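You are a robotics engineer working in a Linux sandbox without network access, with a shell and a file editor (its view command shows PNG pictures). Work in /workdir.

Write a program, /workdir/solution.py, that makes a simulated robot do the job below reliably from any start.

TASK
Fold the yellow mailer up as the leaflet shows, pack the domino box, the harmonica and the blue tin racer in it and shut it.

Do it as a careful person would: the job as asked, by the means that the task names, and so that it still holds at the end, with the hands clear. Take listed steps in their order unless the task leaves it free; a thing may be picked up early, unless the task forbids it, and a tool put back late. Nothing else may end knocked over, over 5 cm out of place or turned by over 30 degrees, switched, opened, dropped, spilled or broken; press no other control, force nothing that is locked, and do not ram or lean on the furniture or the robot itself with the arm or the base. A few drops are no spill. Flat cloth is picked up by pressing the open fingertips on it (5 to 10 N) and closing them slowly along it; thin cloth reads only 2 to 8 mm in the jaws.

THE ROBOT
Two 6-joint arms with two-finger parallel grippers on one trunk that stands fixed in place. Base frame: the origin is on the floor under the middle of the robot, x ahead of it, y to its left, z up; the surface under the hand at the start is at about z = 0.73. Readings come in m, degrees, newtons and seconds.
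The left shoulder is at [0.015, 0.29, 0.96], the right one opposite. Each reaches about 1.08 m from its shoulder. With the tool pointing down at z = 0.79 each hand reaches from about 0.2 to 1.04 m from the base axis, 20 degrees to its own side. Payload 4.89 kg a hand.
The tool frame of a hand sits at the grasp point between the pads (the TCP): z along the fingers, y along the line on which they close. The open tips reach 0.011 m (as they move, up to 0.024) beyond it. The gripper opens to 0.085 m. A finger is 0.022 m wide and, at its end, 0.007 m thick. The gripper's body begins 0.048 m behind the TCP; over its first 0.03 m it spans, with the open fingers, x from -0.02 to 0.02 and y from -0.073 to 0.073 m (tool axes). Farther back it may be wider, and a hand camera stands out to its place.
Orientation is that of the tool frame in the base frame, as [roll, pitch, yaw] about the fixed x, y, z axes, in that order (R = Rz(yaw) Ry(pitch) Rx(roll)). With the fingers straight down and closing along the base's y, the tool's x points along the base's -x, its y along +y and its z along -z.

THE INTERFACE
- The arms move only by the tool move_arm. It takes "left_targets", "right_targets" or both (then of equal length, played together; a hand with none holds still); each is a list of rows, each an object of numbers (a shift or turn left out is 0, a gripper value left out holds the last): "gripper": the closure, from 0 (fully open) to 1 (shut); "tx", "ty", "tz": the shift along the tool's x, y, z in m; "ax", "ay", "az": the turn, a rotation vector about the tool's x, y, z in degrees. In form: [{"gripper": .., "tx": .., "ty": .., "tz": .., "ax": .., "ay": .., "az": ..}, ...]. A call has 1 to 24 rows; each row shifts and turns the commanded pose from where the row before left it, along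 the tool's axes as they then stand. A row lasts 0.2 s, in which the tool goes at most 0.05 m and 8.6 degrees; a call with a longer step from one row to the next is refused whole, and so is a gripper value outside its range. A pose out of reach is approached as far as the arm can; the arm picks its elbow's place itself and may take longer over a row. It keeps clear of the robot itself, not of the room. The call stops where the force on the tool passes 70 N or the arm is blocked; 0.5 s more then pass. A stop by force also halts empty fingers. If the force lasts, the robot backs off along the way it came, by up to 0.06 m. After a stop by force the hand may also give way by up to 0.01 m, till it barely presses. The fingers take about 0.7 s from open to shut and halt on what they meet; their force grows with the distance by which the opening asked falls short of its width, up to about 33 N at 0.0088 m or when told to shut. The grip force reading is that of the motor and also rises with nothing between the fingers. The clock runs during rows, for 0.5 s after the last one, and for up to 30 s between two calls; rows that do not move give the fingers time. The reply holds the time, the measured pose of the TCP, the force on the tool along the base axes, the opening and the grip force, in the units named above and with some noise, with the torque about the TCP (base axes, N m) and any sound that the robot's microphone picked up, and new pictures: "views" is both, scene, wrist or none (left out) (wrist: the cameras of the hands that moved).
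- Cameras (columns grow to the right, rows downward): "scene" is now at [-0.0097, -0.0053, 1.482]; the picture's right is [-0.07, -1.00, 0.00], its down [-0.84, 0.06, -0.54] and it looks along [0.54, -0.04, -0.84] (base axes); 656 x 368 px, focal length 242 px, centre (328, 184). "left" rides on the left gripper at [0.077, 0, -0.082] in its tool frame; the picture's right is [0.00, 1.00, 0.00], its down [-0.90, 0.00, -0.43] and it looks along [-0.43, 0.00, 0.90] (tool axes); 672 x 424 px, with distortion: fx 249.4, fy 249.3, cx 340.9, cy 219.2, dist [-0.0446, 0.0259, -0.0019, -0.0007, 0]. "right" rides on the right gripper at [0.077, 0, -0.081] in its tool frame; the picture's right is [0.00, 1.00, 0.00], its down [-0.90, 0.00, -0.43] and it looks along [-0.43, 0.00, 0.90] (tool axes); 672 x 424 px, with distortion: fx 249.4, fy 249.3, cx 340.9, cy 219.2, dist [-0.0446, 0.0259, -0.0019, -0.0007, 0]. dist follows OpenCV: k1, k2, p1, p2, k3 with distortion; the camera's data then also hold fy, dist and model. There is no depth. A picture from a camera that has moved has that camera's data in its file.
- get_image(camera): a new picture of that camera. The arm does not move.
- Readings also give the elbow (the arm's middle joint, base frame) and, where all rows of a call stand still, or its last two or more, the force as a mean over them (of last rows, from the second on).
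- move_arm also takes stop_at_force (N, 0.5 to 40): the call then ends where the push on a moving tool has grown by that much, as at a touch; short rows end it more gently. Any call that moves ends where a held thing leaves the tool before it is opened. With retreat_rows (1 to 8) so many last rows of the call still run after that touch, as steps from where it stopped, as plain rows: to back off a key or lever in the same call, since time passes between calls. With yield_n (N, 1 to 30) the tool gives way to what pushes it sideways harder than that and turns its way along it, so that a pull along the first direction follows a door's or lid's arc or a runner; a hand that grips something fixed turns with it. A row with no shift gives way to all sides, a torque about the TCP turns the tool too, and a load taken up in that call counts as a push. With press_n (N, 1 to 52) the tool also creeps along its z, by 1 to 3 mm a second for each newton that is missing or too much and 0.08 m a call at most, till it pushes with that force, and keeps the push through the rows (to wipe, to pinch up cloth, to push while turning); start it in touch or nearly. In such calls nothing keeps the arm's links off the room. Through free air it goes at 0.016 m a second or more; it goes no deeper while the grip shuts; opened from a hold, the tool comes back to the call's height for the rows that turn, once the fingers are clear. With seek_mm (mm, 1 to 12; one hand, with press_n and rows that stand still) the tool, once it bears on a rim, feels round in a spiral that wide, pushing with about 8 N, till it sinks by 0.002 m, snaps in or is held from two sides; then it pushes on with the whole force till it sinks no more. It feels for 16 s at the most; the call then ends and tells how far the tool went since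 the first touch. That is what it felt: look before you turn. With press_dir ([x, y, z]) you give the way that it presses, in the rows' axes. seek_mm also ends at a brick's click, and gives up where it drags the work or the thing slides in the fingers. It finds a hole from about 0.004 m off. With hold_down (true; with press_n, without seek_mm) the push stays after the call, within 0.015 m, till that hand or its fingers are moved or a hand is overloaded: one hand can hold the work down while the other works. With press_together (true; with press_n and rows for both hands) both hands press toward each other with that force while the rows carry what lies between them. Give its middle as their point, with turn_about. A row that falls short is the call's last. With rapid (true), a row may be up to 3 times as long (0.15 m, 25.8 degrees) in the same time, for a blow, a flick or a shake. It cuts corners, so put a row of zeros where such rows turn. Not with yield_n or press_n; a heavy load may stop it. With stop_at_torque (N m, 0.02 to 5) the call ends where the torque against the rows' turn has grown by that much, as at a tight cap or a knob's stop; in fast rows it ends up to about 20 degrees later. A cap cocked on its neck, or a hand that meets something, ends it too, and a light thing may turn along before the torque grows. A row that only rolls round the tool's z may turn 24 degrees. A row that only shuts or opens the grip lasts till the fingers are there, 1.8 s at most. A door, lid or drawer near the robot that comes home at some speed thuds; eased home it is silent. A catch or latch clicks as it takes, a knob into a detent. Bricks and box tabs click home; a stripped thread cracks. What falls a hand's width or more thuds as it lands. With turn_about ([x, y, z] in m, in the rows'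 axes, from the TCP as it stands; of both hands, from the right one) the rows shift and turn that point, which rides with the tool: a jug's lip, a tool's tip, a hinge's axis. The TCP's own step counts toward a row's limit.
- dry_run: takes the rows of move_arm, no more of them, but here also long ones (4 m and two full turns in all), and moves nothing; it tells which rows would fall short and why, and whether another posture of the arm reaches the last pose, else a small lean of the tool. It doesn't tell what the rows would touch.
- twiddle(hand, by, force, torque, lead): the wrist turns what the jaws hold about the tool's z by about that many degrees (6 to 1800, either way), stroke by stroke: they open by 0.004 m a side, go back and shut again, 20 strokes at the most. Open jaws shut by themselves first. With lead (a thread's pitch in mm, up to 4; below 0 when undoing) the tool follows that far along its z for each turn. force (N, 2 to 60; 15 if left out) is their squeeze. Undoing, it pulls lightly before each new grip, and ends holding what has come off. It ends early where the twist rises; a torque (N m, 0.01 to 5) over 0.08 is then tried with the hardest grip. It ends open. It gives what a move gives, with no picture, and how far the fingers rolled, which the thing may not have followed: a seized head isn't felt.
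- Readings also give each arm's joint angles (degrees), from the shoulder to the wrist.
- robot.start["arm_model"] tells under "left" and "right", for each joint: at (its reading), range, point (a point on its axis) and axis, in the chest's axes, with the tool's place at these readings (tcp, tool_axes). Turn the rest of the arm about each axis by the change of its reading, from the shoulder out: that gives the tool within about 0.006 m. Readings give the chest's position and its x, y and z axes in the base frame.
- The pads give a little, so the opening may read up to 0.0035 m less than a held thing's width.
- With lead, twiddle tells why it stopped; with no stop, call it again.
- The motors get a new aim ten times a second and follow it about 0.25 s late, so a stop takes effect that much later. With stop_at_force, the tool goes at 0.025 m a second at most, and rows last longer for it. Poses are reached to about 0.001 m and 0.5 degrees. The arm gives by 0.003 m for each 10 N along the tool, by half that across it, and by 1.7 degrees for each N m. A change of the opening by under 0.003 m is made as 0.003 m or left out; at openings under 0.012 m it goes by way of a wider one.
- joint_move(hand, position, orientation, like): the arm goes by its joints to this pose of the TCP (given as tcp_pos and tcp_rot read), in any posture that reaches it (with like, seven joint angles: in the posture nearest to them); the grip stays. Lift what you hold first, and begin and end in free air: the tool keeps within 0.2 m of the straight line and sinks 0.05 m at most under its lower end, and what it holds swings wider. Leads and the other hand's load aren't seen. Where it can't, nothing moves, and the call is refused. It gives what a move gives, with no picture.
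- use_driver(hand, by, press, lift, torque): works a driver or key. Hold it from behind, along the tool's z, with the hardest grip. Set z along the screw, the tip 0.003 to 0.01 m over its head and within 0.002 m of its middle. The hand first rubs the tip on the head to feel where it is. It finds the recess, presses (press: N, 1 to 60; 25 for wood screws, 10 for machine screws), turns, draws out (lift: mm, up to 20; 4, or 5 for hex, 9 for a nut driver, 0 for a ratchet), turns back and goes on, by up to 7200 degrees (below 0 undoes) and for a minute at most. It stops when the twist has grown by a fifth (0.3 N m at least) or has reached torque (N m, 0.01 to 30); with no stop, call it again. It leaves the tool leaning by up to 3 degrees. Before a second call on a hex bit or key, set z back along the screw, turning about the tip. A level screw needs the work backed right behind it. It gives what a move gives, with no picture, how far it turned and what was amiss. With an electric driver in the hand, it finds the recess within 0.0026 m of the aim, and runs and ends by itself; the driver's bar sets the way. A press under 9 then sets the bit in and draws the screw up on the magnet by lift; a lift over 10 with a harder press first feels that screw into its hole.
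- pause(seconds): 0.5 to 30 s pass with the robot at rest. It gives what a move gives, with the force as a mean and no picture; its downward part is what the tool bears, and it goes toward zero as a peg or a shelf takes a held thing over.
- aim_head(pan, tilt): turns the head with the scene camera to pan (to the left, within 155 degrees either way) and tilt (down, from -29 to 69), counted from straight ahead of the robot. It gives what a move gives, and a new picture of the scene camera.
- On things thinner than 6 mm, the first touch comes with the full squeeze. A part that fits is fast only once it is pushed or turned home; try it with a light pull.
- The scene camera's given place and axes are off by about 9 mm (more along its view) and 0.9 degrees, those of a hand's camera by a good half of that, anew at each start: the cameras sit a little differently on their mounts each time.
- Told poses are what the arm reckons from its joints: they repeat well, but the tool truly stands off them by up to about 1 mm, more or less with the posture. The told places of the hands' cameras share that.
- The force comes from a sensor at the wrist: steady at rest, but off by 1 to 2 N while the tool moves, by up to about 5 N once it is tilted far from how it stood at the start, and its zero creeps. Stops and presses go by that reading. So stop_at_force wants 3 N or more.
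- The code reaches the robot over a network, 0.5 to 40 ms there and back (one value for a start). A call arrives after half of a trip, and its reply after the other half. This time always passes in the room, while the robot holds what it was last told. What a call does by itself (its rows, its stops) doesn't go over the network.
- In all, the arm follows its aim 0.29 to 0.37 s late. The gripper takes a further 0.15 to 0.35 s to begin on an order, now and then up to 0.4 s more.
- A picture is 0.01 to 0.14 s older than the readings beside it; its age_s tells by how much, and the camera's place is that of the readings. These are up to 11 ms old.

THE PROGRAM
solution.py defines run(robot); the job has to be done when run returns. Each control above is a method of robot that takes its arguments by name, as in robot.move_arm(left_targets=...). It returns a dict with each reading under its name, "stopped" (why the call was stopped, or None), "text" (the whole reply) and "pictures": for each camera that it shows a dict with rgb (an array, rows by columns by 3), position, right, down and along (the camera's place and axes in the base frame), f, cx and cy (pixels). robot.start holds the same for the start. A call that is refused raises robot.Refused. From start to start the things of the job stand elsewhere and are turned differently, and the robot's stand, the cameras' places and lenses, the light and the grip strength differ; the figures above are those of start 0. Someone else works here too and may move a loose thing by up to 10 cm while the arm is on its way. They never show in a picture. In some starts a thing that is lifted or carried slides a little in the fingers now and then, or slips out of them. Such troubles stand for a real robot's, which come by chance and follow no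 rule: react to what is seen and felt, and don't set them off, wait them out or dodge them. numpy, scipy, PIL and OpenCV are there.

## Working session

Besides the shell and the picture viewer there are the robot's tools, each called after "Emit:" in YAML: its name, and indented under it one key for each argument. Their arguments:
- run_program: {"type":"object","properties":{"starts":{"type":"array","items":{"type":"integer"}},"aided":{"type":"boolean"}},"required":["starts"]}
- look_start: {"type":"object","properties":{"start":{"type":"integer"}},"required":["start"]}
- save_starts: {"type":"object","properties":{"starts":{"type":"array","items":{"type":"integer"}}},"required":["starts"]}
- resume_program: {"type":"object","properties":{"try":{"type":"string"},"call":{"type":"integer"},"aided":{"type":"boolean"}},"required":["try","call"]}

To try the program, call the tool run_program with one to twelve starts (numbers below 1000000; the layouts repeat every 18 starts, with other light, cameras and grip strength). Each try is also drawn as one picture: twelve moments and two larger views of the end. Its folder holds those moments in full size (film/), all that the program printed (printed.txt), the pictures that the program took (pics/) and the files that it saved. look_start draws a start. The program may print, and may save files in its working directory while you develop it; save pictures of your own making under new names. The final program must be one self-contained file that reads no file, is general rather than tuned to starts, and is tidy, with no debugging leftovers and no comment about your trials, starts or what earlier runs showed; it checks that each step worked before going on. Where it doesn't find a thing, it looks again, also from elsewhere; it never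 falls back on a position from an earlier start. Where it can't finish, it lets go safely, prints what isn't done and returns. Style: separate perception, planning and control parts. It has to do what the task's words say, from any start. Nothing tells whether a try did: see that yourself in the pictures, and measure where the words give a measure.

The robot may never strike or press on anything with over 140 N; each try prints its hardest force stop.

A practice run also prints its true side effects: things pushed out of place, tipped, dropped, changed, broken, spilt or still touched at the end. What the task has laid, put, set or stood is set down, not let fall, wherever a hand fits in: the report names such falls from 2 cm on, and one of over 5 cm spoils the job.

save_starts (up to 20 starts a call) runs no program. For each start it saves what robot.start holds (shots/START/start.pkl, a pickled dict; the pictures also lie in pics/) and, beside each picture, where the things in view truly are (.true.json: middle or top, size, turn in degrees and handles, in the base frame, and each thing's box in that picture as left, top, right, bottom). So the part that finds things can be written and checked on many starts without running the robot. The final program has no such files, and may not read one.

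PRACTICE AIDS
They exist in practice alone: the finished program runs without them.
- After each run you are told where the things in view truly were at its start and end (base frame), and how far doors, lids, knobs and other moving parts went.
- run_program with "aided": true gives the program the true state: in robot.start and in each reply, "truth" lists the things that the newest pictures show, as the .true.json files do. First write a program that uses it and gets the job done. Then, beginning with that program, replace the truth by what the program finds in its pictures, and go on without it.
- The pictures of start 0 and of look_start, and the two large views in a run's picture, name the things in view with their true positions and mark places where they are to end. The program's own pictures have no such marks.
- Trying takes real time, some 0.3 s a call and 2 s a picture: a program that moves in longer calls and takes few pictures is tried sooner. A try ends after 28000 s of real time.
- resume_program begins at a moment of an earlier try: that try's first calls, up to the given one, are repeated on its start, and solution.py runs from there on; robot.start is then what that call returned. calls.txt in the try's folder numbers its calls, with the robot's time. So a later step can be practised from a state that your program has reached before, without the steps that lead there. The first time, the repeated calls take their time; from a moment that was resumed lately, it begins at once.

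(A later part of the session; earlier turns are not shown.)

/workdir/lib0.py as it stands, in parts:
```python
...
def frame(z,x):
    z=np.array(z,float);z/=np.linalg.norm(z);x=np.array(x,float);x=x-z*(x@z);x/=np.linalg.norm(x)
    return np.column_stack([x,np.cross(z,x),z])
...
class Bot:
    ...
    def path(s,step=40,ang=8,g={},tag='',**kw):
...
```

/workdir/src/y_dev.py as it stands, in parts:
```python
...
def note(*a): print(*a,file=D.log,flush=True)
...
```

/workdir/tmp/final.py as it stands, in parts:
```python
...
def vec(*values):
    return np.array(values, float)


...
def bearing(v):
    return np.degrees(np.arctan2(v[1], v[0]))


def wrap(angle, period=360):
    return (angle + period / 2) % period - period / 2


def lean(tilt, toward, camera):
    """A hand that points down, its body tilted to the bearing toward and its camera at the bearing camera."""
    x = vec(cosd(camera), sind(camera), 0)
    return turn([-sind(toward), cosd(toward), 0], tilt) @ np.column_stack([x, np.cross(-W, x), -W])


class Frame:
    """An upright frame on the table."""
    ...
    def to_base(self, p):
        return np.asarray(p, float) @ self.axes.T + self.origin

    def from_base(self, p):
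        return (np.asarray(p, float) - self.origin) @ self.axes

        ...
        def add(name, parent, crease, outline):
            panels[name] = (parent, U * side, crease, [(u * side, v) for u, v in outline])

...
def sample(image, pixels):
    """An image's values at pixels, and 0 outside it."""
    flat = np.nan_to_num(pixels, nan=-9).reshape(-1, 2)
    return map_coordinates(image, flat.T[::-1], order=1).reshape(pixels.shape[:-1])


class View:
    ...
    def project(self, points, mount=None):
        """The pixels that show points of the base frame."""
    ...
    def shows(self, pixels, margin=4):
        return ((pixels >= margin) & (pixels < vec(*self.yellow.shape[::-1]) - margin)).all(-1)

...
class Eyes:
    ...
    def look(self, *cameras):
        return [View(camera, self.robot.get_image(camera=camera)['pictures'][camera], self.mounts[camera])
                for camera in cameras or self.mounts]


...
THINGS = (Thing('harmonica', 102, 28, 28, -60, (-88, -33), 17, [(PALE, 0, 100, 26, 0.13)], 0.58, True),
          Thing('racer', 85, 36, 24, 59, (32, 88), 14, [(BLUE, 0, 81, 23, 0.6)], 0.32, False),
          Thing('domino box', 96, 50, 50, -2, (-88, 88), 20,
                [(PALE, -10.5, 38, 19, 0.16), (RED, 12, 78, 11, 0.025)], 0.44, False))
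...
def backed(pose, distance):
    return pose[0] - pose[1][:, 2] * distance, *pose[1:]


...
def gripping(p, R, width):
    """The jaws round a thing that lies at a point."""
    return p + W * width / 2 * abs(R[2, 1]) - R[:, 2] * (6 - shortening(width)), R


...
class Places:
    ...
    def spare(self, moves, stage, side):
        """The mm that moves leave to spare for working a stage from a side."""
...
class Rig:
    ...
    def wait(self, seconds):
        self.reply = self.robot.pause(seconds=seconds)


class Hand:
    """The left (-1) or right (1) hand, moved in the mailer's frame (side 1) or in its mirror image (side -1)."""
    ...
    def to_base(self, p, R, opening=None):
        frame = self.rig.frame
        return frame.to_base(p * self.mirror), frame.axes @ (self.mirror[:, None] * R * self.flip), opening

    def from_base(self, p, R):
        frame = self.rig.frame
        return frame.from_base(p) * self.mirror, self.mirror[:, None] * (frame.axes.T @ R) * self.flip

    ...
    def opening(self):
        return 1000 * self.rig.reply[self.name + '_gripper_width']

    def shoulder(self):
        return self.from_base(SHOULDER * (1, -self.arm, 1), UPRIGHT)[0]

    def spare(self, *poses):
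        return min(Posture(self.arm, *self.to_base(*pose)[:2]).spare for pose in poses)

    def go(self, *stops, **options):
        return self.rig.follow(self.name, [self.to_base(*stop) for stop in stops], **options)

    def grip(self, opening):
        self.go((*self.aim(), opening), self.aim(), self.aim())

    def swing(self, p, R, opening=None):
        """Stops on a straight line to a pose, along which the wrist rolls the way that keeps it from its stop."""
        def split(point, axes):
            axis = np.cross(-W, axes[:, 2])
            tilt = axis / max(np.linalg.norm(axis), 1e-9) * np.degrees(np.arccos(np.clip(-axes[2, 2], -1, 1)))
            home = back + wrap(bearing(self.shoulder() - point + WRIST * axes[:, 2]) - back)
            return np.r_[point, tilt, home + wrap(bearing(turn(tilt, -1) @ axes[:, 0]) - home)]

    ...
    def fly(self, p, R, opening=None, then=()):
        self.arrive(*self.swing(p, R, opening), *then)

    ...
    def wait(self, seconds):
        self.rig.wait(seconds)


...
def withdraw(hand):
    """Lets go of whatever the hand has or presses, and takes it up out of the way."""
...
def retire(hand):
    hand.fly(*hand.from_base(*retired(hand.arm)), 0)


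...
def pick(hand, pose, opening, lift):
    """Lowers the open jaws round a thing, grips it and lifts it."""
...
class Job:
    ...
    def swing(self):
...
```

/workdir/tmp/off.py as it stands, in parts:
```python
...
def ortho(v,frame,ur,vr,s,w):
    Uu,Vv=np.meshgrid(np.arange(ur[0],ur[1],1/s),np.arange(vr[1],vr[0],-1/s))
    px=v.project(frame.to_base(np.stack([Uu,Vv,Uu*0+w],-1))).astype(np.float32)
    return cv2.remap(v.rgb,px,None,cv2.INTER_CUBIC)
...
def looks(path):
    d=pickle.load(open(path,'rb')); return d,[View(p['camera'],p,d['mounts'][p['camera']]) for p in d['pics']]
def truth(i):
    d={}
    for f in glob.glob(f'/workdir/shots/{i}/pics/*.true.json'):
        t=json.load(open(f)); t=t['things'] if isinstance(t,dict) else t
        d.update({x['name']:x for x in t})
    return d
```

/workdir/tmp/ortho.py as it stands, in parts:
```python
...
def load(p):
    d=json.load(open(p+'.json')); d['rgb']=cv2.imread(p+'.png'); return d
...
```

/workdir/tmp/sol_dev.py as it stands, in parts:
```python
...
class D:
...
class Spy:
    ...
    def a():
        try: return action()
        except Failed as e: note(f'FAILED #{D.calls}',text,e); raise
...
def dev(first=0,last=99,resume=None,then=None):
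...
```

```bash
cd /workdir; python - <<'E'
import sys; sys.path.insert(0,'tmp')
from off import *
for n,x in truth(0).items():
    if any(k in n for k in('harm','racer','domino','board','mat')): print(n,{k:v for k,v in x.items() if k not in('name','box')})
E
cat tmp/t20.py; nproc; free -g | head -2
```

```text
domino box {'centre': [0.635, -0.277, 0.748], 'size': [0.096, 0.05, 0.02], 'yaw': 74.0, 'tilt': 0, 'foot_top_z': [0.738, 0.758]}
harmonica {'centre': [0.475, -0.221, 0.748], 'size': [0.102, 0.028, 0.021], 'yaw': 75.0, 'tilt': 0, 'foot_top_z': [0.738, 0.759]}
blue tin racer {'centre': [0.55, -0.247, 0.748], 'size': [0.085, 0.036, 0.02], 'yaw': 65.0, 'tilt': 0, 'foot_top_z': [0.738, 0.758]}
posting board {'centre': [0.569, -0.254, 0.734], 'size': [0.14, 0.28, 0.008], 'yaw': 71.0, 'tilt': 0, 'foot_top_z': [0.73, 0.738]}
from off import *
import collections
S=collections.defaultdict(list)
for run in sorted(glob.glob('/workdir/runs/05[156]_*')):
    for f in sorted(glob.glob(run+'/look*.pkl')):
        d=pickle.load(open(f,'rb'))
        if 'find_on_table' not in d['tag'] or 'near_sighting' not in d['tag']: continue
        d,(v,)=looks(f); F=Frame(*d['frame'])
        c=v.position+v.axes[2]*(738-v.position[2])/v.axes[2][2]
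        if F.from_base(c)[0]<200: continue
        for th in THINGS:
            x=d['things'].get({'racer':'blue tin racer'}.get(th.name,th.name)); t=1000*np.array(x['centre'])
            for kind in('false','true'):
                ok=lambda P:~in_box(F.from_base(P))&((np.linalg.norm(P[...,:2]-t[:2],axis=-1)>50)==(kind=='false'))
                if kind=='true' and (np.linalg.norm(t[:2]-c[:2])>190 or in_box(F.from_base(t))): continue
                co=spot(v,th,c,190,4,np.arange(0,360,10),ok)[0]; P,s=spot(v,th,co.origin,7,1,co.yaw+np.arange(-8,8.1,2))
                S[th.name,kind].append((round(float(s),2),f[14:26]+f[-7:-4],int(np.linalg.norm(P.origin-c))))
for k,v in S.items():
    v.sort(reverse=k[1]=='false'); print(k,len(v),v[:5])
2
               total        used        free      shared  buff/cache   available
Mem:               3           0           3           0           0           3
```

```bash
cd /workdir; cat mk.sh; cat > tmp/x_drop.py <<'E'
def f(j):
    rng=np.random.default_rng(int(abs(j.rig.frame.origin[0]*1000))%99991)
    NM={'racer':'blue tin racer'}
    def true(th):
        x=D.T[NM.get(th.name,th.name)]; c=1000*np.array(x['centre']); return Frame(c[0],c[1],x['yaw'],1000*x['foot_top_z'][0]),x
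    def shoot(th,off,h):
        P,x=true(th); G=Frame(*(P.origin[:2]+rng.uniform(-off,off,2)),P.yaw+(rng.uniform(-60,60) if off>20 else 0),P.origin[2])
        hand=Hand(j.rig,1,1); p=j.rig.frame.from_base(G.origin); along=G.yaw-j.rig.frame.yaw; home=bearing(hand.shoulder()-p)
        pose=gripping(p,lean(0,home,home+wrap(along-home,180)),th.grip)
        hand.fly(*backed(pose,h),min(th.width+26,85)); hand.wait(0.5); j.eyes.look('right'); return hand,pose
    retire(Hand(j.rig,-1,-1))
    Hand(j.rig,1,1).fly(vec(300,60,200),lean(0,0,-90),60)
    j.eyes.look('scene','right')
    b=D.T['posting board']; B=Frame(*1000*np.array(b['centre'][:2]),b['yaw'])
    for k in range(9):
        th=THINGS[k%3]
        try:
            shoot(th,0,170); hand,pose=shoot(th,0,90)
            P,x=true(th); note('TH',k,th.name,x)
            hgt=1000*(x['foot_top_z'][1]-x['foot_top_z'][0]); flat=hgt<24
            wd=th.grip if flat else 21
            pose=gripping(j.rig.frame.from_base(P.origin)+W*(10 if hgt>40 else 0),pose[1],wd)
            pick(hand,pose,min((th.width if flat else 22)+26,85),60)
            side=np.sign((j.rig.frame.origin-B.origin)@B.axes[:,0])
            for _ in range(50):
                kind=rng.choice(3,p=[.55,.25,.2])
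                T=B.to_base([rng.uniform(-30,30),rng.uniform(-110,110),0]) if kind==0 else B.to_base([side*rng.uniform(70,130),rng.uniform(-130,130),0]) if kind==1 else j.rig.frame.to_base([rng.uniform(30,120),rng.uniform(-40,100),0])
                if all(np.linalg.norm(true(o)[0].origin[:2]-T[:2])>68 for o in THINGS if o is not th): break
            else: T=P.origin
            p=j.rig.frame.from_base(T); p[2]=58
            cam=bearing(pose[1][:,0])+rng.uniform(-20,20)
            R=lean(rng.uniform(50,62),cam+90*rng.choice([-1,1]),cam)
            if hand.spare((p,R))<0: R=lean(55,cam+90,cam) if hand.spare((p,lean(55,cam+90,cam)))>0 else lean(55,cam-90,cam)
            hand.go(*hand.swing(p+W*25,R),(p,R)); hand.grip(min(hand.opening()+30,85)); hand.go((p+W*120,R))
            hand.fly(p+W*130,lean(0,0,cam)); j.eyes.look('scene','right')
            shoot(th,60,170); shoot(th,8,75); note('AFTER',k,th.name,true(th)[1])
        except Failed as e:
            note('FAILED',e); 
            with suppress(Failed): withdraw(Hand(j.rig,1,1))
run=dev(0,0,then=f)
E
./mk.sh < tmp/x_drop.py; python -c "import solution"
```

```text
#!/bin/bash
# usage: mk.sh < run-function
cd /workdir; cat src/[a-y]_*.py - > solution.py; python3 -m py_compile solution.py
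```

Emit:
run_program:
  starts: [105,101,102,3,8,16]
  aided: true

```text
start 105: the program ran to its end; ended at 274 s after 188 calls; force stops 0; side effects: domino box was let fall 5 cm into its place; harmonica was let fall 5 cm into its place; blue tin racer was let fall 2 cm into its place; picture: runs/063_start105/film.png
truly, at the start (base frame, m): yellow mailer middle [0.346, 0.202, 0.731], turned -74.0 degrees; domino box middle [0.497, -0.097, 0.748], turned 111.0 degrees; yellow mailer inside top [0.35, 0.203, 0.733], turned -74.0 degrees; harmonica middle [0.335, -0.149, 0.748], turned 112.0 degrees; blue tin racer middle [0.411, -0.124, 0.748], turned 102.0 degrees; yellow mailer left lid wing middle [0.495, 0.365, 0.731], turned to 0.0 degrees (shut 90.0, open 0.0); yellow mailer tuck flap middle [0.611, 0.277, 0.731], turned to -0.0 degrees (shut 90.0, open 0.0); yellow mailer lid middle [0.526, 0.253, 0.731], turned to -0.0 degrees (shut 90.0, open 0.0); yellow mailer left back ear middle [0.401, 0.35, 0.731], turned to 0.0 degrees (shut 90.0, open 0.0); yellow mailer back wall middle [0.437, 0.228, 0.731], turned to -0.0 degrees (shut 90.0, open 0.0); posting board middle [0.43, -0.118, 0.734], turned 108.0 degrees; yellow mailer right lid wing middle [0.558, 0.141, 0.731], turned to 0.0 degrees (shut 90.0, open 0.0); yellow mailer left outer wall middle [0.309, 0.333, 0.731], turned to 0.0 degrees (shut 90.0, open 0.0); yellow mailer left wall top middle [0.3, 0.368, 0.731], turned to 0.0 degrees (shut 90.0, open 0.0); yellow mailer left inner wall middle [0.29, 0.402, 0.731], turned to 0.0 degrees (shut 90.0, open 0.0); yellow mailer right inner wall middle [0.402, 0.003, 0.731], turned to 0.0 degrees (shut 90.0, open 0.0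)
truly, at the end (base frame, m): yellow mailer middle [0.346, 0.202, 0.731], turned -74.0 degrees; domino box middle [0.43, -0.008, 0.746], turned 111.0 degrees; yellow mailer inside top [0.35, 0.203, 0.733], turned -74.0 degrees; harmonica middle [0.416, 0.183, 0.747], turned 125.0 degrees; blue tin racer middle [0.414, -0.156, 0.748], turned 64.0 degrees; yellow mailer right inner wall middle [0.402, 0.003, 0.732], turned to 0.1 degrees (shut 90.0, open 0.0); yellow mailer right wall top middle [0.393, 0.037, 0.731], turned to -0.1 degrees (shut 90.0, open 0.0); yellow mailer right outer wall middle [0.383, 0.071, 0.732], turned to 0.0 degrees (shut 90.0, open 0.0); posting board middle [0.43, -0.118, 0.734], turned 108.0 degrees; yellow mailer right back ear middle [0.47, 0.105, 0.732], turned to 0.0 degrees (shut 90.0, open 0.0); yellow mailer right front ear middle [0.291, 0.054, 0.732], turned to 0.0 degrees (shut 90.0, open 0.0); yellow mailer right lid wing middle [0.558, 0.141, 0.732], turned to 0.0 degrees (shut 90.0, open 0.0); yellow mailer left lid wing middle [0.495, 0.365, 0.731], turned to 0.0 degrees (shut 90.0, open 0.0); yellow mailer back wall middle [0.437, 0.228, 0.731], turned to 0.0 degrees (shut 90.0, open 0.0); yellow mailer left back ear middle [0.401, 0.35, 0.731], turned to 0.0 degrees (shut 90.0, open 0.0); yellow mailer front wall middle [0.256, 0.177, 0.732], turned to 0.0 degrees (shut 90.0, open 0.0)
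truly, parts that move: yellow mailer left lid wing turns from 90 (shut) to 0 (open) degrees: 0 at the start, 0 to 0 on the way, 0 at the end; yellow mailer tuck flap turns from 90 (shut) to 0 (open) degrees: -0 at the start, -0 to -0 on the way, -0 at the end; yellow mailer lid turns from 90 (shut) to 0 (open) degrees: -0 at the start, -0 to -0 on the way, -0 at the end; yellow mailer left back ear turns from 90 (shut) to 0 (open) degrees: 0 at the start, 0 to 0 on the way, 0 at the end; yellow mailer back wall turns from 90 (shut) to 0 (open) degrees: -0 at the start, -0 to -0 on the way, 0 at the end; yellow mailer right lid wing turns from 90 (shut) to 0 (open) degrees: 0 at the start, 0 to 0 on the way, 0 at the end; yellow mailer left outer wall turns from 90 (shut) to 0 (open) degrees: 0 at the start, 0 to 0 on the way, 0 at the end; yellow mailer left wall top turns from 90 (shut) to 0 (open) degrees: 0 at the start, 0 to 0 on the way, -0 at the end
The mailer is folded, packed and shut.

start 101: the program ran to its end; ended at 292 s after 206 calls; force stops 0; side effects: harmonica was let fall 4 cm into its place; blue tin racer was let fall 4 cm into its place; picture: runs/063_start101/film.png
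truly, at the start (base frame, m): yellow mailer middle [0.428, 0.097, 0.731], turned -99.0 degrees; domino box middle [0.529, -0.254, 0.748], turned -107.0 degrees; yellow mailer inside top [0.432, 0.096, 0.733], turned -99.0 degrees; harmonica middle [0.689, -0.312, 0.748], turned -106.0 degrees; blue tin racer middle [0.614, -0.285, 0.748], turned -116.0 degrees; posting board middle [0.595, -0.278, 0.734], turned -110.0 degrees; yellow mailer left lid wing middle [0.631, 0.183, 0.731], turned to 0.0 degrees (shut 90.0, open 0.0); yellow mailer left back ear middle [0.54, 0.208, 0.731], turned to 0.0 degrees (shut 90.0, open 0.0); yellow mailer lid middle [0.613, 0.068, 0.731], turned to -0.0 degrees (shut 90.0, open 0.0); yellow mailer back wall middle [0.522, 0.082, 0.731], turned to -0.0 degrees (shut 90.0, open 0.0); yellow mailer tuck flap middle [0.7, 0.055, 0.731], turned to -0.0 degrees (shut 90.0, open 0.0); yellow mailer left outer wall middle [0.449, 0.231, 0.731], turned to 0.0 degrees (shut 90.0, open 0.0); yellow mailer left wall top middle [0.455, 0.267, 0.731], turned to 0.0 degrees (shut 90.0, open 0.0); yellow mailer left inner wall middle [0.46, 0.301, 0.731], turned to 0.0 degrees (shut 90.0, open 0.0); yellow mailer right lid wing middle [0.596, -0.047, 0.731], turned to 0.0 degrees (shut 90.0, open 0.0); yellow mailer right inner wall middle [0.397, -0.108, 0.731], turned to 0.0 degrees (shut 90.0, open 0.0)
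truly, at the end (base frame, m): yellow mailer middle [0.428, 0.097, 0.731], turned -99.0 degrees; domino box middle [0.609, -0.187, 0.746], turned -110.0 degrees; yellow mailer inside top [0.432, 0.096, 0.733], turned -99.0 degrees; harmonica middle [0.652, -0.271, 0.748], turned -91.0 degrees; blue tin racer middle [0.536, -0.246, 0.748], turned -77.0 degrees; posting board middle [0.595, -0.278, 0.734], turned -110.0 degrees; yellow mailer right lid wing middle [0.595, -0.047, 0.732], turned to 0.0 degrees (shut 90.0, open 0.0); yellow mailer right back ear middle [0.5, -0.043, 0.732], turned to 0.0 degrees (shut 90.0, open 0.0); yellow mailer right inner wall middle [0.396, -0.108, 0.732], turned to 0.0 degrees (shut 90.0, open 0.0); yellow mailer right wall top middle [0.401, -0.073, 0.732], turned to 0.0 degrees (shut 90.0, open 0.0); yellow mailer right outer wall middle [0.407, -0.037, 0.732], turned to 0.0 degrees (shut 90.0, open 0.0); yellow mailer lid middle [0.612, 0.068, 0.732], turned to -0.0 degrees (shut 90.0, open 0.0); yellow mailer tuck flap middle [0.7, 0.054, 0.731], turned to 0.0 degrees (shut 90.0, open 0.0); yellow mailer left inner wall middle [0.46, 0.302, 0.732], turned to 0.0 degrees (shut 90.0, open 0.0); yellow mailer back wall middle [0.521, 0.082, 0.732], turned to 0.0 degrees (shut 90.0, open 0.0); yellow mailer left wall top middle [0.455, 0.267, 0.732], turned to 0.0 degrees (shut 90.0, open 0.0)
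truly, parts that move: yellow mailer left lid wing turns from 90 (shut) to 0 (open) degrees: 0 at the start, 0 to 0 on the way, 0 at the end; yellow mailer left back ear turns from 90 (shut) to 0 (open) degrees: 0 at the start, 0 to 0 on the way, 0 at the end; yellow mailer lid turns from 90 (shut) to 0 (open) degrees: -0 at the start, -0 to -0 on the way, -0 at the end; yellow mailer back wall turns from 90 (shut) to 0 (open) degrees: -0 at the start, -0 to -0 on the way, 0 at the end; yellow mailer tuck flap turns from 90 (shut) to 0 (open) degrees: -0 at the start, -0 to -0 on the way, 0 at the end; yellow mailer left outer wall turns from 90 (shut) to 0 (open) degrees: 0 at the start, 0 to 0 on the way, 0 at the end; yellow mailer left wall top turns from 90 (shut) to 0 (open) degrees: 0 at the start, 0 to 0 on the way, 0 at the end; yellow mailer left inner wall turns from 90 (shut) to 0 (open) degrees: 0 at the start, 0 to 0 on the way, 0 at the end
The mailer is folded, packed and shut.

start 102: the program ran to its end; ended at 280 s after 185 calls; force stops 0; side effects: domino box was let fall 5 cm into its place; blue tin racer was let fall 4 cm into its place; picture: runs/063_start102/film.png
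truly, at the start (base frame, m): yellow mailer middle [0.499, 0.193, 0.731], turned -91.0 degrees; domino box middle [0.557, -0.182, 0.748], turned 93.0 degrees; yellow mailer inside top [0.503, 0.193, 0.733], turned -91.0 degrees; harmonica middle [0.387, -0.182, 0.748], turned 94.0 degrees; blue tin racer middle [0.467, -0.182, 0.748], turned 84.0 degrees; yellow mailer left lid wing middle [0.688, 0.307, 0.731], turned to 0.0 degrees (shut 90.0, open 0.0); yellow mailer left back ear middle [0.594, 0.319, 0.731], turned to 0.0 degrees (shut 90.0, open 0.0); yellow mailer lid middle [0.685, 0.191, 0.731], turned to -0.0 degrees (shut 90.0, open 0.0); yellow mailer back wall middle [0.593, 0.192, 0.731], turned to -0.0 degrees (shut 90.0, open 0.0); yellow mailer tuck flap middle [0.774, 0.189, 0.731], turned to -0.0 degrees (shut 90.0, open 0.0); yellow mailer left outer wall middle [0.501, 0.329, 0.731], turned to 0.0 degrees (shut 90.0, open 0.0); yellow mailer left wall top middle [0.502, 0.365, 0.731], turned to 0.0 degrees (shut 90.0, open 0.0); mailer leaflet middle [0.956, 0.237, 0.863], turned -105.0 degrees; yellow mailer left inner wall middle [0.502, 0.401, 0.731], turned to 0.0 degrees (shut 90.0, open 0.0); yellow mailer right lid wing middle [0.685, 0.074, 0.731], turned to 0.0 degrees (shut 90.0, open 0.0); posting board middle [0.487, -0.182, 0.734], turned 90.0 degrees
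truly, at the end (base frame, m): yellow mailer middle [0.499, 0.193, 0.732], turned -91.0 degrees; domino box middle [0.437, -0.06, 0.742], turned 83.0 degrees; yellow mailer inside top [0.503, 0.193, 0.733], turned -91.0 degrees; harmonica middle [0.576, -0.179, 0.752], turned 89.0 degrees; blue tin racer middle [0.442, -0.169, 0.748], turned 143.0 degrees; yellow mailer right inner wall middle [0.496, -0.014, 0.732], turned to -0.1 degrees (shut 90.0, open 0.0); yellow mailer right wall top middle [0.496, 0.022, 0.732], turned to -0.1 degrees (shut 90.0, open 0.0); posting board middle [0.487, -0.182, 0.734], turned 90.0 degrees; yellow mailer right front ear middle [0.404, 0.067, 0.732], turned to 0.0 degrees (shut 90.0, open 0.0); yellow mailer right outer wall middle [0.497, 0.057, 0.732], turned to 0.1 degrees (shut 90.0, open 0.0); yellow mailer right back ear middle [0.59, 0.065, 0.732], turned to -0.0 degrees (shut 90.0, open 0.0); yellow mailer left inner wall middle [0.502, 0.401, 0.732], turned to -0.0 degrees (shut 90.0, open 0.0); yellow mailer left wall top middle [0.501, 0.365, 0.732], turned to -0.0 degrees (shut 90.0, open 0.0); yellow mailer left outer wall middle [0.501, 0.329, 0.732], turned to 0.0 degrees (shut 90.0, open 0.0); yellow mailer front wall middle [0.405, 0.195, 0.732], turned to 0.2 degrees (shut 90.0, open 0.0); yellow mailer left front ear middle [0.408, 0.322, 0.732], turned to -0.0 degrees (shut 90.0, open 0.0)
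truly, parts that move: yellow mailer left lid wing turns from 90 (shut) to 0 (open) degrees: 0 at the start, 0 to 0 on the way, 0 at the end; yellow mailer left back ear turns from 90 (shut) to 0 (open) degrees: 0 at the start, 0 to 0 on the way, 0 at the end; yellow mailer lid turns from 90 (shut) to 0 (open) degrees: -0 at the start, -0 to -0 on the way, 0 at the end; yellow mailer back wall turns from 90 (shut) to 0 (open) degrees: -0 at the start, -0.2 to -0 on the way, -0.1 at the end; yellow mailer tuck flap turns from 90 (shut) to 0 (open) degrees: -0 at the start, -0 to -0 on the way, -0 at the end; yellow mailer left outer wall turns from 90 (shut) to 0 (open) degrees: 0 at the start, 0 to 0 on the way, 0 at the end; yellow mailer left wall top turns from 90 (shut) to 0 (open) degrees: 0 at the start, 0 to 0 on the way, -0 at the end; yellow mailer left inner wall turns from 90 (shut) to 0 (open) degrees: 0 at the start, 0 to 0 on the way, -0 at the end
The mailer is folded, packed and shut.

start 3: the program ran to its end; ended at 327 s after 220 calls; force stops 0; side effects: domino box was let fall 5 cm into its place; harmonica was let fall 3 cm into its place; blue tin racer was let fall 4 cm into its place; picture: runs/063_start3/film.png
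truly, at the start (base frame, m): yellow mailer middle [0.439, 0.201, 0.731], turned -104.0 degrees; domino box middle [0.552, -0.22, 0.748], turned -64.0 degrees; yellow mailer inside top [0.443, 0.2, 0.733], turned -104.0 degrees; harmonica middle [0.708, -0.153, 0.748], turned -63.0 degrees; blue tin racer middle [0.634, -0.184, 0.748], turned -73.0 degrees; yellow mailer left lid wing middle [0.648, 0.27, 0.731], turned to 0.0 degrees (shut 90.0, open 0.0); yellow mailer left back ear middle [0.559, 0.303, 0.731], turned to 0.0 degrees (shut 90.0, open 0.0); yellow mailer lid middle [0.62, 0.157, 0.731], turned to -0.0 degrees (shut 90.0, open 0.0); yellow mailer back wall middle [0.531, 0.179, 0.731], turned to -0.0 degrees (shut 90.0, open 0.0); yellow mailer left outer wall middle [0.471, 0.334, 0.731], turned to 0.0 degrees (shut 90.0, open 0.0); yellow mailer left wall top middle [0.48, 0.368, 0.731], turned to 0.0 degrees (shut 90.0, open 0.0); yellow mailer left inner wall middle [0.488, 0.403, 0.731], turned to 0.0 degrees (shut 90.0, open 0.0); yellow mailer tuck flap middle [0.706, 0.136, 0.731], turned to -0.0 degrees (shut 90.0, open 0.0); posting board middle [0.616, -0.192, 0.734], turned -67.0 degrees; mailer leaflet middle [0.896, 0.171, 0.863], turned -80.0 degrees; yellow mailer left front ear middle [0.379, 0.347, 0.731], turned to -0.0 degrees (shut 90.0, open 0.0)
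truly, at the end (base frame, m): yellow mailer middle [0.439, 0.201, 0.731], turned -104.0 degrees; domino box middle [0.384, 0.087, 0.743], turned -41.0 degrees; yellow mailer inside top [0.443, 0.2, 0.733], turned -104.0 degrees; harmonica middle [0.461, -0.121, 0.74], turned -90.0 degrees; blue tin racer middle [0.704, -0.13, 0.748], turned -53.0 degrees; yellow mailer right outer wall middle [0.407, 0.069, 0.731], turned to -0.0 degrees (shut 90.0, open 0.0); yellow mailer right wall top middle [0.398, 0.034, 0.731], turned to 0.0 degrees (shut 90.0, open 0.0); yellow mailer right front ear middle [0.319, 0.099, 0.732], turned to -0.0 degrees (shut 90.0, open 0.0); yellow mailer right inner wall middle [0.39, 0.0, 0.732], turned to -0.0 degrees (shut 90.0, open 0.0); yellow mailer right back ear middle [0.499, 0.056, 0.732], turned to 0.0 degrees (shut 90.0, open 0.0); yellow mailer front wall middle [0.348, 0.224, 0.732], turned to 0.1 degrees (shut 90.0, open 0.0); yellow mailer back wall middle [0.53, 0.179, 0.732], turned to 0.0 degrees (shut 90.0, open 0.0); yellow mailer right lid wing middle [0.593, 0.044, 0.732], turned to 0.0 degrees (shut 90.0, open 0.0); yellow mailer lid middle [0.62, 0.157, 0.732], turned to -0.0 degrees (shut 90.0, open 0.0); yellow mailer left outer wall middle [0.471, 0.334, 0.731], turned to 0.0 degrees (shut 90.0, open 0.0); yellow mailer left front ear middle [0.379, 0.347, 0.732], turned to 0.0 degrees (shut 90.0, open 0.0)
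truly, parts that move: yellow mailer left lid wing turns from 90 (shut) to 0 (open) degrees: 0 at the start, 0 to 0 on the way, -0 at the end; yellow mailer left back ear turns from 90 (shut) to 0 (open) degrees: 0 at the start, 0 to 0 on the way, 0 at the end; yellow mailer lid turns from 90 (shut) to 0 (open) degrees: -0 at the start, -0 to -0 on the way, -0 at the end; yellow mailer back wall turns from 90 (shut) to 0 (open) degrees: -0 at the start, -0 to -0 on the way, 0 at the end; yellow mailer left outer wall turns from 90 (shut) to 0 (open) degrees: 0 at the start, 0 to 0 on the way, 0 at the end; yellow mailer left wall top turns from 90 (shut) to 0 (open) degrees: 0 at the start, 0 to 0 on the way, -0 at the end; yellow mailer left inner wall turns from 90 (shut) to 0 (open) degrees: 0 at the start, 0 to 0 on the way, -0 at the end; yellow mailer tuck flap turns from 90 (shut) to 0 (open) degrees: -0 at the start, -0 to -0 on the way, -0 at the end
The mailer is folded, packed and shut.

start 8: the program ran to its end; ended at 314 s after 208 calls; force stops 0; side effects: domino box was let fall 3 cm into its place; harmonica was let fall 3 cm into its place; blue tin racer was let fall 4 cm into its place; picture: runs/063_start8/film.png
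truly, at the start (base frame, m): yellow mailer middle [0.422, 0.094, 0.731], turned -80.0 degrees; domino box middle [0.51, -0.279, 0.748], turned -71.0 degrees; yellow mailer inside top [0.426, 0.094, 0.733], turned -80.0 degrees; harmonica middle [0.674, -0.232, 0.748], turned -70.0 degrees; blue tin racer middle [0.597, -0.254, 0.748], turned -80.0 degrees; posting board middle [0.578, -0.26, 0.734], turned -74.0 degrees; yellow mailer lid middle [0.606, 0.125, 0.731], turned to -0.0 degrees (shut 90.0, open 0.0); yellow mailer left lid wing middle [0.587, 0.239, 0.731], turned to 0.0 degrees (shut 90.0, open 0.0); yellow mailer back wall middle [0.515, 0.109, 0.731], turned to -0.0 degrees (shut 90.0, open 0.0); yellow mailer left back ear middle [0.492, 0.235, 0.731], turned to 0.0 degrees (shut 90.0, open 0.0); yellow mailer tuck flap middle [0.693, 0.14, 0.731], turned to -0.0 degrees (shut 90.0, open 0.0); yellow mailer right lid wing middle [0.626, 0.01, 0.731], turned to 0.0 degrees (shut 90.0, open 0.0); yellow mailer right back ear middle [0.535, -0.017, 0.731], turned to 0.0 degrees (shut 90.0, open 0.0); yellow mailer left outer wall middle [0.399, 0.228, 0.731], turned to 0.0 degrees (shut 90.0, open 0.0); yellow mailer left wall top middle [0.393, 0.263, 0.731], turned to 0.0 degrees (shut 90.0, open 0.0); yellow mailer right inner wall middle [0.457, -0.111, 0.731], turned to 0.0 degrees (shut 90.0, open 0.0)
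truly, at the end (base frame, m): yellow mailer middle [0.422, 0.094, 0.731], turned -80.0 degrees; domino box middle [0.446, -0.021, 0.743], turned -71.0 degrees; yellow mailer inside top [0.426, 0.094, 0.733], turned -80.0 degrees; harmonica middle [0.613, -0.278, 0.748], turned -51.0 degrees; blue tin racer middle [0.539, -0.199, 0.753], turned -21.0 degrees; yellow mailer right outer wall middle [0.445, -0.04, 0.731], turned to -0.0 degrees (shut 90.0, open 0.0); yellow mailer right wall top middle [0.451, -0.076, 0.731], turned to 0.0 degrees (shut 90.0, open 0.0); yellow mailer right inner wall middle [0.457, -0.111, 0.732], turned to -0.0 degrees (shut 90.0, open 0.0); yellow mailer right front ear middle [0.352, -0.047, 0.732], turned to 0.0 degrees (shut 90.0, open 0.0); yellow mailer right back ear middle [0.535, -0.017, 0.732], turned to 0.0 degrees (shut 90.0, open 0.0); yellow mailer front wall middle [0.329, 0.078, 0.732], turned to 0.0 degrees (shut 90.0, open 0.0); yellow mailer back wall middle [0.515, 0.109, 0.732], turned to 0.0 degrees (shut 90.0, open 0.0); yellow mailer right lid wing middle [0.626, 0.01, 0.732], turned to 0.0 degrees (shut 90.0, open 0.0); yellow mailer lid middle [0.606, 0.125, 0.732], turned to -0.0 degrees (shut 90.0, open 0.0); yellow mailer left outer wall middle [0.399, 0.228, 0.731], turned to -0.0 degrees (shut 90.0, open 0.0); yellow mailer left front ear middle [0.309, 0.204, 0.732], turned to 0.0 degrees (shut 90.0, open 0.0)
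truly, parts that move: yellow mailer lid turns from 90 (shut) to 0 (open) degrees: -0 at the start, -0 to -0 on the way, -0 at the end; yellow mailer left lid wing turns from 90 (shut) to 0 (open) degrees: 0 at the start, 0 to 0 on the way, 0 at the end; yellow mailer back wall turns from 90 (shut) to 0 (open) degrees: -0 at the start, -0 to -0 on the way, 0 at the end; yellow mailer left back ear turns from 90 (shut) to 0 (open) degrees: 0 at the start, 0 to 0 on the way, 0 at the end; yellow mailer tuck flap turns from 90 (shut) to 0 (open) degrees: -0 at the start, -0 to -0 on the way, -0 at the end; yellow mailer right lid wing turns from 90 (shut) to 0 (open) degrees: 0 at the start, 0 to 0 on the way, 0 at the end; yellow mailer right back ear turns from 90 (shut) to 0 (open) degrees: 0 at the start, 0 to 0 on the way, 0 at the end; yellow mailer left outer wall turns from 90 (shut) to 0 (open) degrees: 0 at the start, 0 to 0 on the way, -0 at the end
The mailer is folded, packed and shut.

start 16: the program ran to its end; ended at 287 s after 207 calls; force stops 0; side effects: domino box was let fall 5 cm into its place; harmonica was let fall 4 cm into its place; blue tin racer was let fall 3 cm into its place; picture: runs/063_start16/film.png
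truly, at the start (base frame, m): yellow mailer middle [0.69, 0.215, 0.731], turned -130.0 degrees; domino box middle [0.478, -0.085, 0.748], turned -144.0 degrees; yellow mailer inside top [0.694, 0.212, 0.733], turned -130.0 degrees; harmonica middle [0.572, -0.226, 0.748], turned -143.0 degrees; blue tin racer middle [0.528, -0.16, 0.748], turned -153.0 degrees; yellow mailer left front ear middle [0.701, 0.372, 0.731], turned to -0.0 degrees (shut 90.0, open 0.0); yellow mailer left outer wall middle [0.777, 0.32, 0.731], turned to 0.0 degrees (shut 90.0, open 0.0); yellow mailer left wall top middle [0.8, 0.347, 0.731], turned to 0.0 degrees (shut 90.0, open 0.0); yellow mailer left inner wall middle [0.823, 0.374, 0.731], turned to 0.0 degrees (shut 90.0, open 0.0); yellow mailer front wall middle [0.618, 0.275, 0.731], turned to 0.0 degrees (shut 90.0, open 0.0); mailer leaflet middle [0.969, -0.27, 0.863], turned -124.0 degrees; yellow mailer left back ear middle [0.843, 0.254, 0.731], turned to 0.0 degrees (shut 90.0, open 0.0); posting board middle [0.516, -0.143, 0.734], turned -147.0 degrees; yellow mailer back wall middle [0.763, 0.155, 0.731], turned to -0.0 degrees (shut 90.0, open 0.0); yellow mailer right front ear middle [0.538, 0.176, 0.731], turned to -0.0 degrees (shut 90.0, open 0.0); yellow mailer right lid wing middle [0.76, 0.006, 0.731], turned to 0.0 degrees (shut 90.0, open 0.0)
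truly, at the end (base frame, m): yellow mailer middle [0.69, 0.215, 0.731], turned -130.0 degrees; domino box middle [0.593, 0.172, 0.743], turned -177.0 degrees; yellow mailer inside top [0.694, 0.212, 0.733], turned -130.0 degrees; harmonica middle [0.556, 0.011, 0.75], turned -152.0 degrees; yellow mailer right front ear middle [0.538, 0.176, 0.732], turned to 0.1 degrees (shut 90.0, open 0.0); yellow mailer right outer wall middle [0.604, 0.11, 0.732], turned to 0.0 degrees (shut 90.0, open 0.0); yellow mailer right wall top middle [0.581, 0.083, 0.731], turned to -0.1 degrees (shut 90.0, open 0.0); yellow mailer front wall middle [0.618, 0.275, 0.732], turned to 0.1 degrees (shut 90.0, open 0.0); yellow mailer right inner wall middle [0.558, 0.055, 0.732], turned to 0.1 degrees (shut 90.0, open 0.0); yellow mailer right back ear middle [0.68, 0.058, 0.732], turned to 0.0 degrees (shut 90.0, open 0.0); yellow mailer back wall middle [0.763, 0.155, 0.731], turned to -0.0 degrees (shut 90.0, open 0.0); yellow mailer left front ear middle [0.701, 0.372, 0.732], turned to 0.0 degrees (shut 90.0, open 0.0); yellow mailer left outer wall middle [0.777, 0.319, 0.731], turned to -0.0 degrees (shut 90.0, open 0.0); yellow mailer right lid wing middle [0.76, 0.006, 0.732], turned to 0.0 degrees (shut 90.0, open 0.0); yellow mailer lid middle [0.834, 0.096, 0.732], turned to 0.0 degrees (shut 90.0, open 0.0); yellow mailer left back ear middle [0.843, 0.254, 0.732], turned to 0.0 degrees (shut 90.0, open 0.0)
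truly, parts that move: yellow mailer left front ear turns from 90 (shut) to 0 (open) degrees: -0 at the start, -0 to -0 on the way, 0 at the end; yellow mailer left outer wall turns from 90 (shut) to 0 (open) degrees: 0 at the start, 0 to 0 on the way, -0 at the end; yellow mailer left wall top turns from 90 (shut) to 0 (open) degrees: 0 at the start, 0 to 0 on the way, 0 at the end; yellow mailer left inner wall turns from 90 (shut) to 0 (open) degrees: 0 at the start, 0 to 0 on the way, 0 at the end; yellow mailer front wall turns from 90 (shut) to 0 (open) degrees: 0 at the start, 0 to 0.1 on the way, 0.1 at the end; yellow mailer left back ear turns from 90 (shut) to 0 (open) degrees: 0 at the start, 0 to 0 on the way, 0 at the end; yellow mailer back wall turns from 90 (shut) to 0 (open) degrees: -0 at the start, -0 to -0 on the way, -0 at the end; yellow mailer right front ear turns from 90 (shut) to 0 (open) degrees: -0 at the start, -0 to 0.1 on the way, 0.1 at the end
The mailer is folded, packed and shut.
```

```bash
cd /workdir; cat > tmp/ds.py <<'E'
# dataset of hand pictures with the true places of the things
from off import *
NM={'racer':'blue tin racer'}
def entries(pattern,tags=None):
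    for run in sorted(glob.glob('/workdir/runs/'+pattern)):
        for f in sorted(glob.glob(run+'/look*.pkl')):
            d=pickle.load(open(f,'rb'))
            if tags and not set(tags)&set(d['tag']): continue
            if len(d['pics'])!=1 or d['pics'][0]['camera']=='scene': continue
            d,(v,)=looks(f); yield f[14:].replace('/look','#')[:-4],d,v
def pose(d,name):
    x=d['things'].get(NM.get(name,name))
    if not x: return None,None
    c=1000*np.array(x['centre']); lo,hi=1000*np.array(x['foot_top_z']); return Frame(c[0],c[1],x['yaw'],lo),dict(tilt=x['tilt'],h=hi-lo,top=hi)
E
cat > tmp/t30.py <<'E'
from ds import *
tiles={}; seen=set()
for n,d,v in entries('063_*',['shoot']):
    for nm in('harmonica','racer','domino box'):
        P,x=pose(d,nm)
        if not P or abs(x['tilt'])<10: continue
        px=v.project(P.origin); key=(n[:12].split('#')[0],nm,tuple(P.origin.round(-1)))
        if key in seen or not(200<px[0]<470 and 80<px[1]<230): continue
        seen.add(key); im=np.uint8(np.clip(ortho(v,P,(-70,70),(-45,45),1.6,x['h']-3),0,255))[:,:,::-1].copy()
        cv2.putText(im,f"{n[9:]} t{x['tilt']} h{x['h']:.0f}",(2,12),0,.42,(255,255,255),1); tiles.setdefault(nm,[]).append(im)
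T=sum(tiles.values(),[]); print({k:len(v) for k,v in tiles.items()})
while len(T)%7: T.append(T[0]*0)
cv2.imwrite('/workdir/tmp/a.png',np.vstack([np.hstack(T[i:i+7]) for i in range(0,len(T),7)]))
E
cd tmp; python t30.py; grep -h AFTER ../runs/063_*/log.txt | sed 's/.*AFTER . \([a-z]*\).*tilt.: \([0-9.]*\).*/\1 \2/' | sort | uniq -c | tr '\n' ';'; grep -h FAILED ../runs/063_*/log.txt | cut -c1-80 | sort | uniq -c
```

```text
{'harmonica': 6, 'racer': 1}
     10 domino 0;      2 domino 3;      1 domino 7;      9 harmonica 0;      3 harmonica 180;      1 harmonica 6;      1 harmonica 7;      3 harmonica 90;     13 racer 0;      1 racer 103;      1 racer 3;      5 FAILED a finger came down on something
      1 FAILED it slipped from the fingers
      2 FAILED the fingers shut on nothing
      1 FAILED the right hand fell short
```

View /workdir/tmp/a.png

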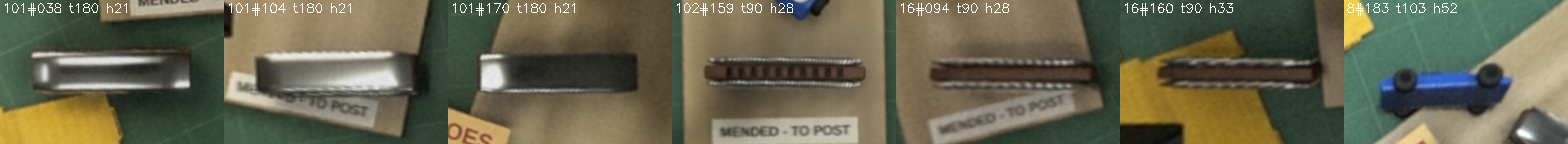

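```bash
cd /workdir/tmp; cat > t31.py <<'E'
from ds import *
np.set_printoptions(precision=3,suppress=True,linewidth=200)
seen=set()
def col(v,P,u,w,l,b,h):
    g=np.stack(np.meshgrid(np.linspace(u-l/2,u+l/2,15),np.linspace(w-b/2,w+b/2,7),h),-1).reshape(-1,3)
    px=v.project(P.to_base(g)); return np.median([sample(v.rgb[...,c],px) for c in range(3)],1)
def chrom(c): t=c.sum()+12; return f'({(c[0]-c[2])/t:+.2f} {(c[0]-c[1])/t:+.2f} {t:3.0f})'
for pat,tags in(('063_*',['shoot']),('05[1569]_*',['find_on_table'])):
  for n,d,v in entries(pat,tags):
    r=n.split('#')[0]
    if r in seen: continue
    B,_=pose(d,'posting board'); H,_=pose(d,'harmonica'); Dm,_=pose(d,'domino box')
    if not(B and H and Dm) or not v.shows(v.project(np.array([H.origin,Dm.origin])),40).all() or v.project(H.origin)[1]>230: continue
    seen.add(r); mat=np.median(v.rgb[v.green],0); g=vec(62,104,80)/mat
    b=col(v,H,0,0,0,0,0)*0+np.median([col(v,H,0,s,80,6,0) for s in(-24,24)],0); h=col(v,H,0,0,80,16,19); dm=col(v,Dm,0,0,90,44,20)
    print(f'{r:14s}',mat.round(),'board',chrom(b),chrom(b*g),'harm',chrom(h),chrom(h*g),'dom',chrom(dm*g))
E
python t31.py
```

```text
063_start101   [61. 86. 67.] board (+0.11 +0.04 355) (+0.06 -0.02 400) harm (+0.02 -0.00 507) (-0.03 -0.06 576) dom (+0.14 +0.01 538)
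063_start102   [52. 75. 58.] board (+0.11 +0.04 352) (+0.06 -0.02 458) harm (+0.01 -0.01 530) (-0.03 -0.05 696) dom (+0.16 +0.02 576)
063_start105   [48. 74. 66.] board (+0.04 +0.01 339) (+0.06 -0.01 439) harm (-0.04 -0.02 432) (-0.02 -0.05 559) dom (+0.15 +0.02 548)
063_start16    [51. 71. 57.] board (+0.10 +0.04 320) (+0.05 -0.02 429) harm (+0.01 +0.01 550) (-0.03 -0.05 744) dom (+0.14 +0.00 540)
063_start3     [60. 83. 66.] board (+0.14 +0.06 305) (+0.09 -0.00 350) harm (+0.06 +0.02 165) (+0.01 -0.04 190) dom (+0.16 +0.01 495)
063_start8     [ 81. 122. 104.] board (+0.08 +0.02 466) (+0.08 -0.01 373) harm (-0.00 -0.01 229) (-0.00 -0.05 185) dom (+0.13 +0.00 482)
051_start18    [60. 88. 70.] board (+0.10 +0.03 347) (+0.07 -0.01 386) harm (+0.01 -0.01 326) (-0.02 -0.05 363) dom (+0.16 +0.02 433)
051_start27    [ 73. 103.  85.] board (+0.11 +0.04 269) (+0.08 -0.02 251) harm (+0.02 +0.01 254) (-0.01 -0.05 238) dom (+0.14 +0.00 478)
051_start51    [65. 92. 75.] board (+0.09 +0.04 397) (+0.05 -0.02 415) harm (+0.01 +0.00 480) (-0.03 -0.05 503) dom (+0.14 +0.00 511)
055_start20    [ 69. 100.  80.] board (+0.10 +0.03 365) (+0.07 -0.02 356) harm (+0.02 -0.01 302) (-0.02 -0.05 296) dom (+0.15 +0.01 423)
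055_start22    [71. 96. 73.] board (+0.15 +0.06 369) (+0.07 -0.02 370) harm (+0.07 +0.03 207) (-0.00 -0.04 209) dom (+0.14 +0.01 467)
055_start28    [58. 83. 68.] board (+0.08 +0.03 336) (+0.05 -0.02 389) harm (+0.00 -0.00 544) (-0.03 -0.05 632) dom (+0.14 +0.01 513)
055_start31    [ 91. 123.  94.] board (+0.14 +0.06 433) (+0.07 -0.02 341) harm (+0.06 +0.02 192) (-0.01 -0.05 154) dom (+0.12 -0.00 398)
055_start35    [58. 81. 63.] board (+0.12 +0.05 319) (+0.07 -0.02 379) harm (+0.03 +0.01 393) (-0.02 -0.05 471) dom (+0.13 +0.01 555)
056_start60    [59. 81. 63.] board (+0.12 +0.05 379) (+0.06 -0.02 448) harm (+0.03 +0.02 360) (-0.03 -0.05 428) dom (+0.12 -0.00 615)
056_start61    [58. 82. 68.] board (+0.11 +0.05 361) (+0.08 -0.01 419) harm (+0.03 +0.01 208) (-0.00 -0.04 242) dom (+0.16 +0.01 471)
056_start62    [63. 88. 71.] board (+0.12 +0.05 343) (+0.08 -0.01 372) harm (+0.03 +0.01 181) (-0.01 -0.05 198) dom (+0.14 +0.01 504)
056_start66    [68. 96. 76.] board (+0.09 +0.03 451) (+0.05 -0.03 456) harm (+0.01 -0.00 626) (-0.03 -0.06 635) dom (+0.13 +0.00 529)
056_start70    [65. 86. 65.] board (+0.14 +0.06 361) (+0.06 -0.02 400) harm (+0.05 +0.02 505) (-0.03 -0.05 567) dom (+0.14 +0.00 522)
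```

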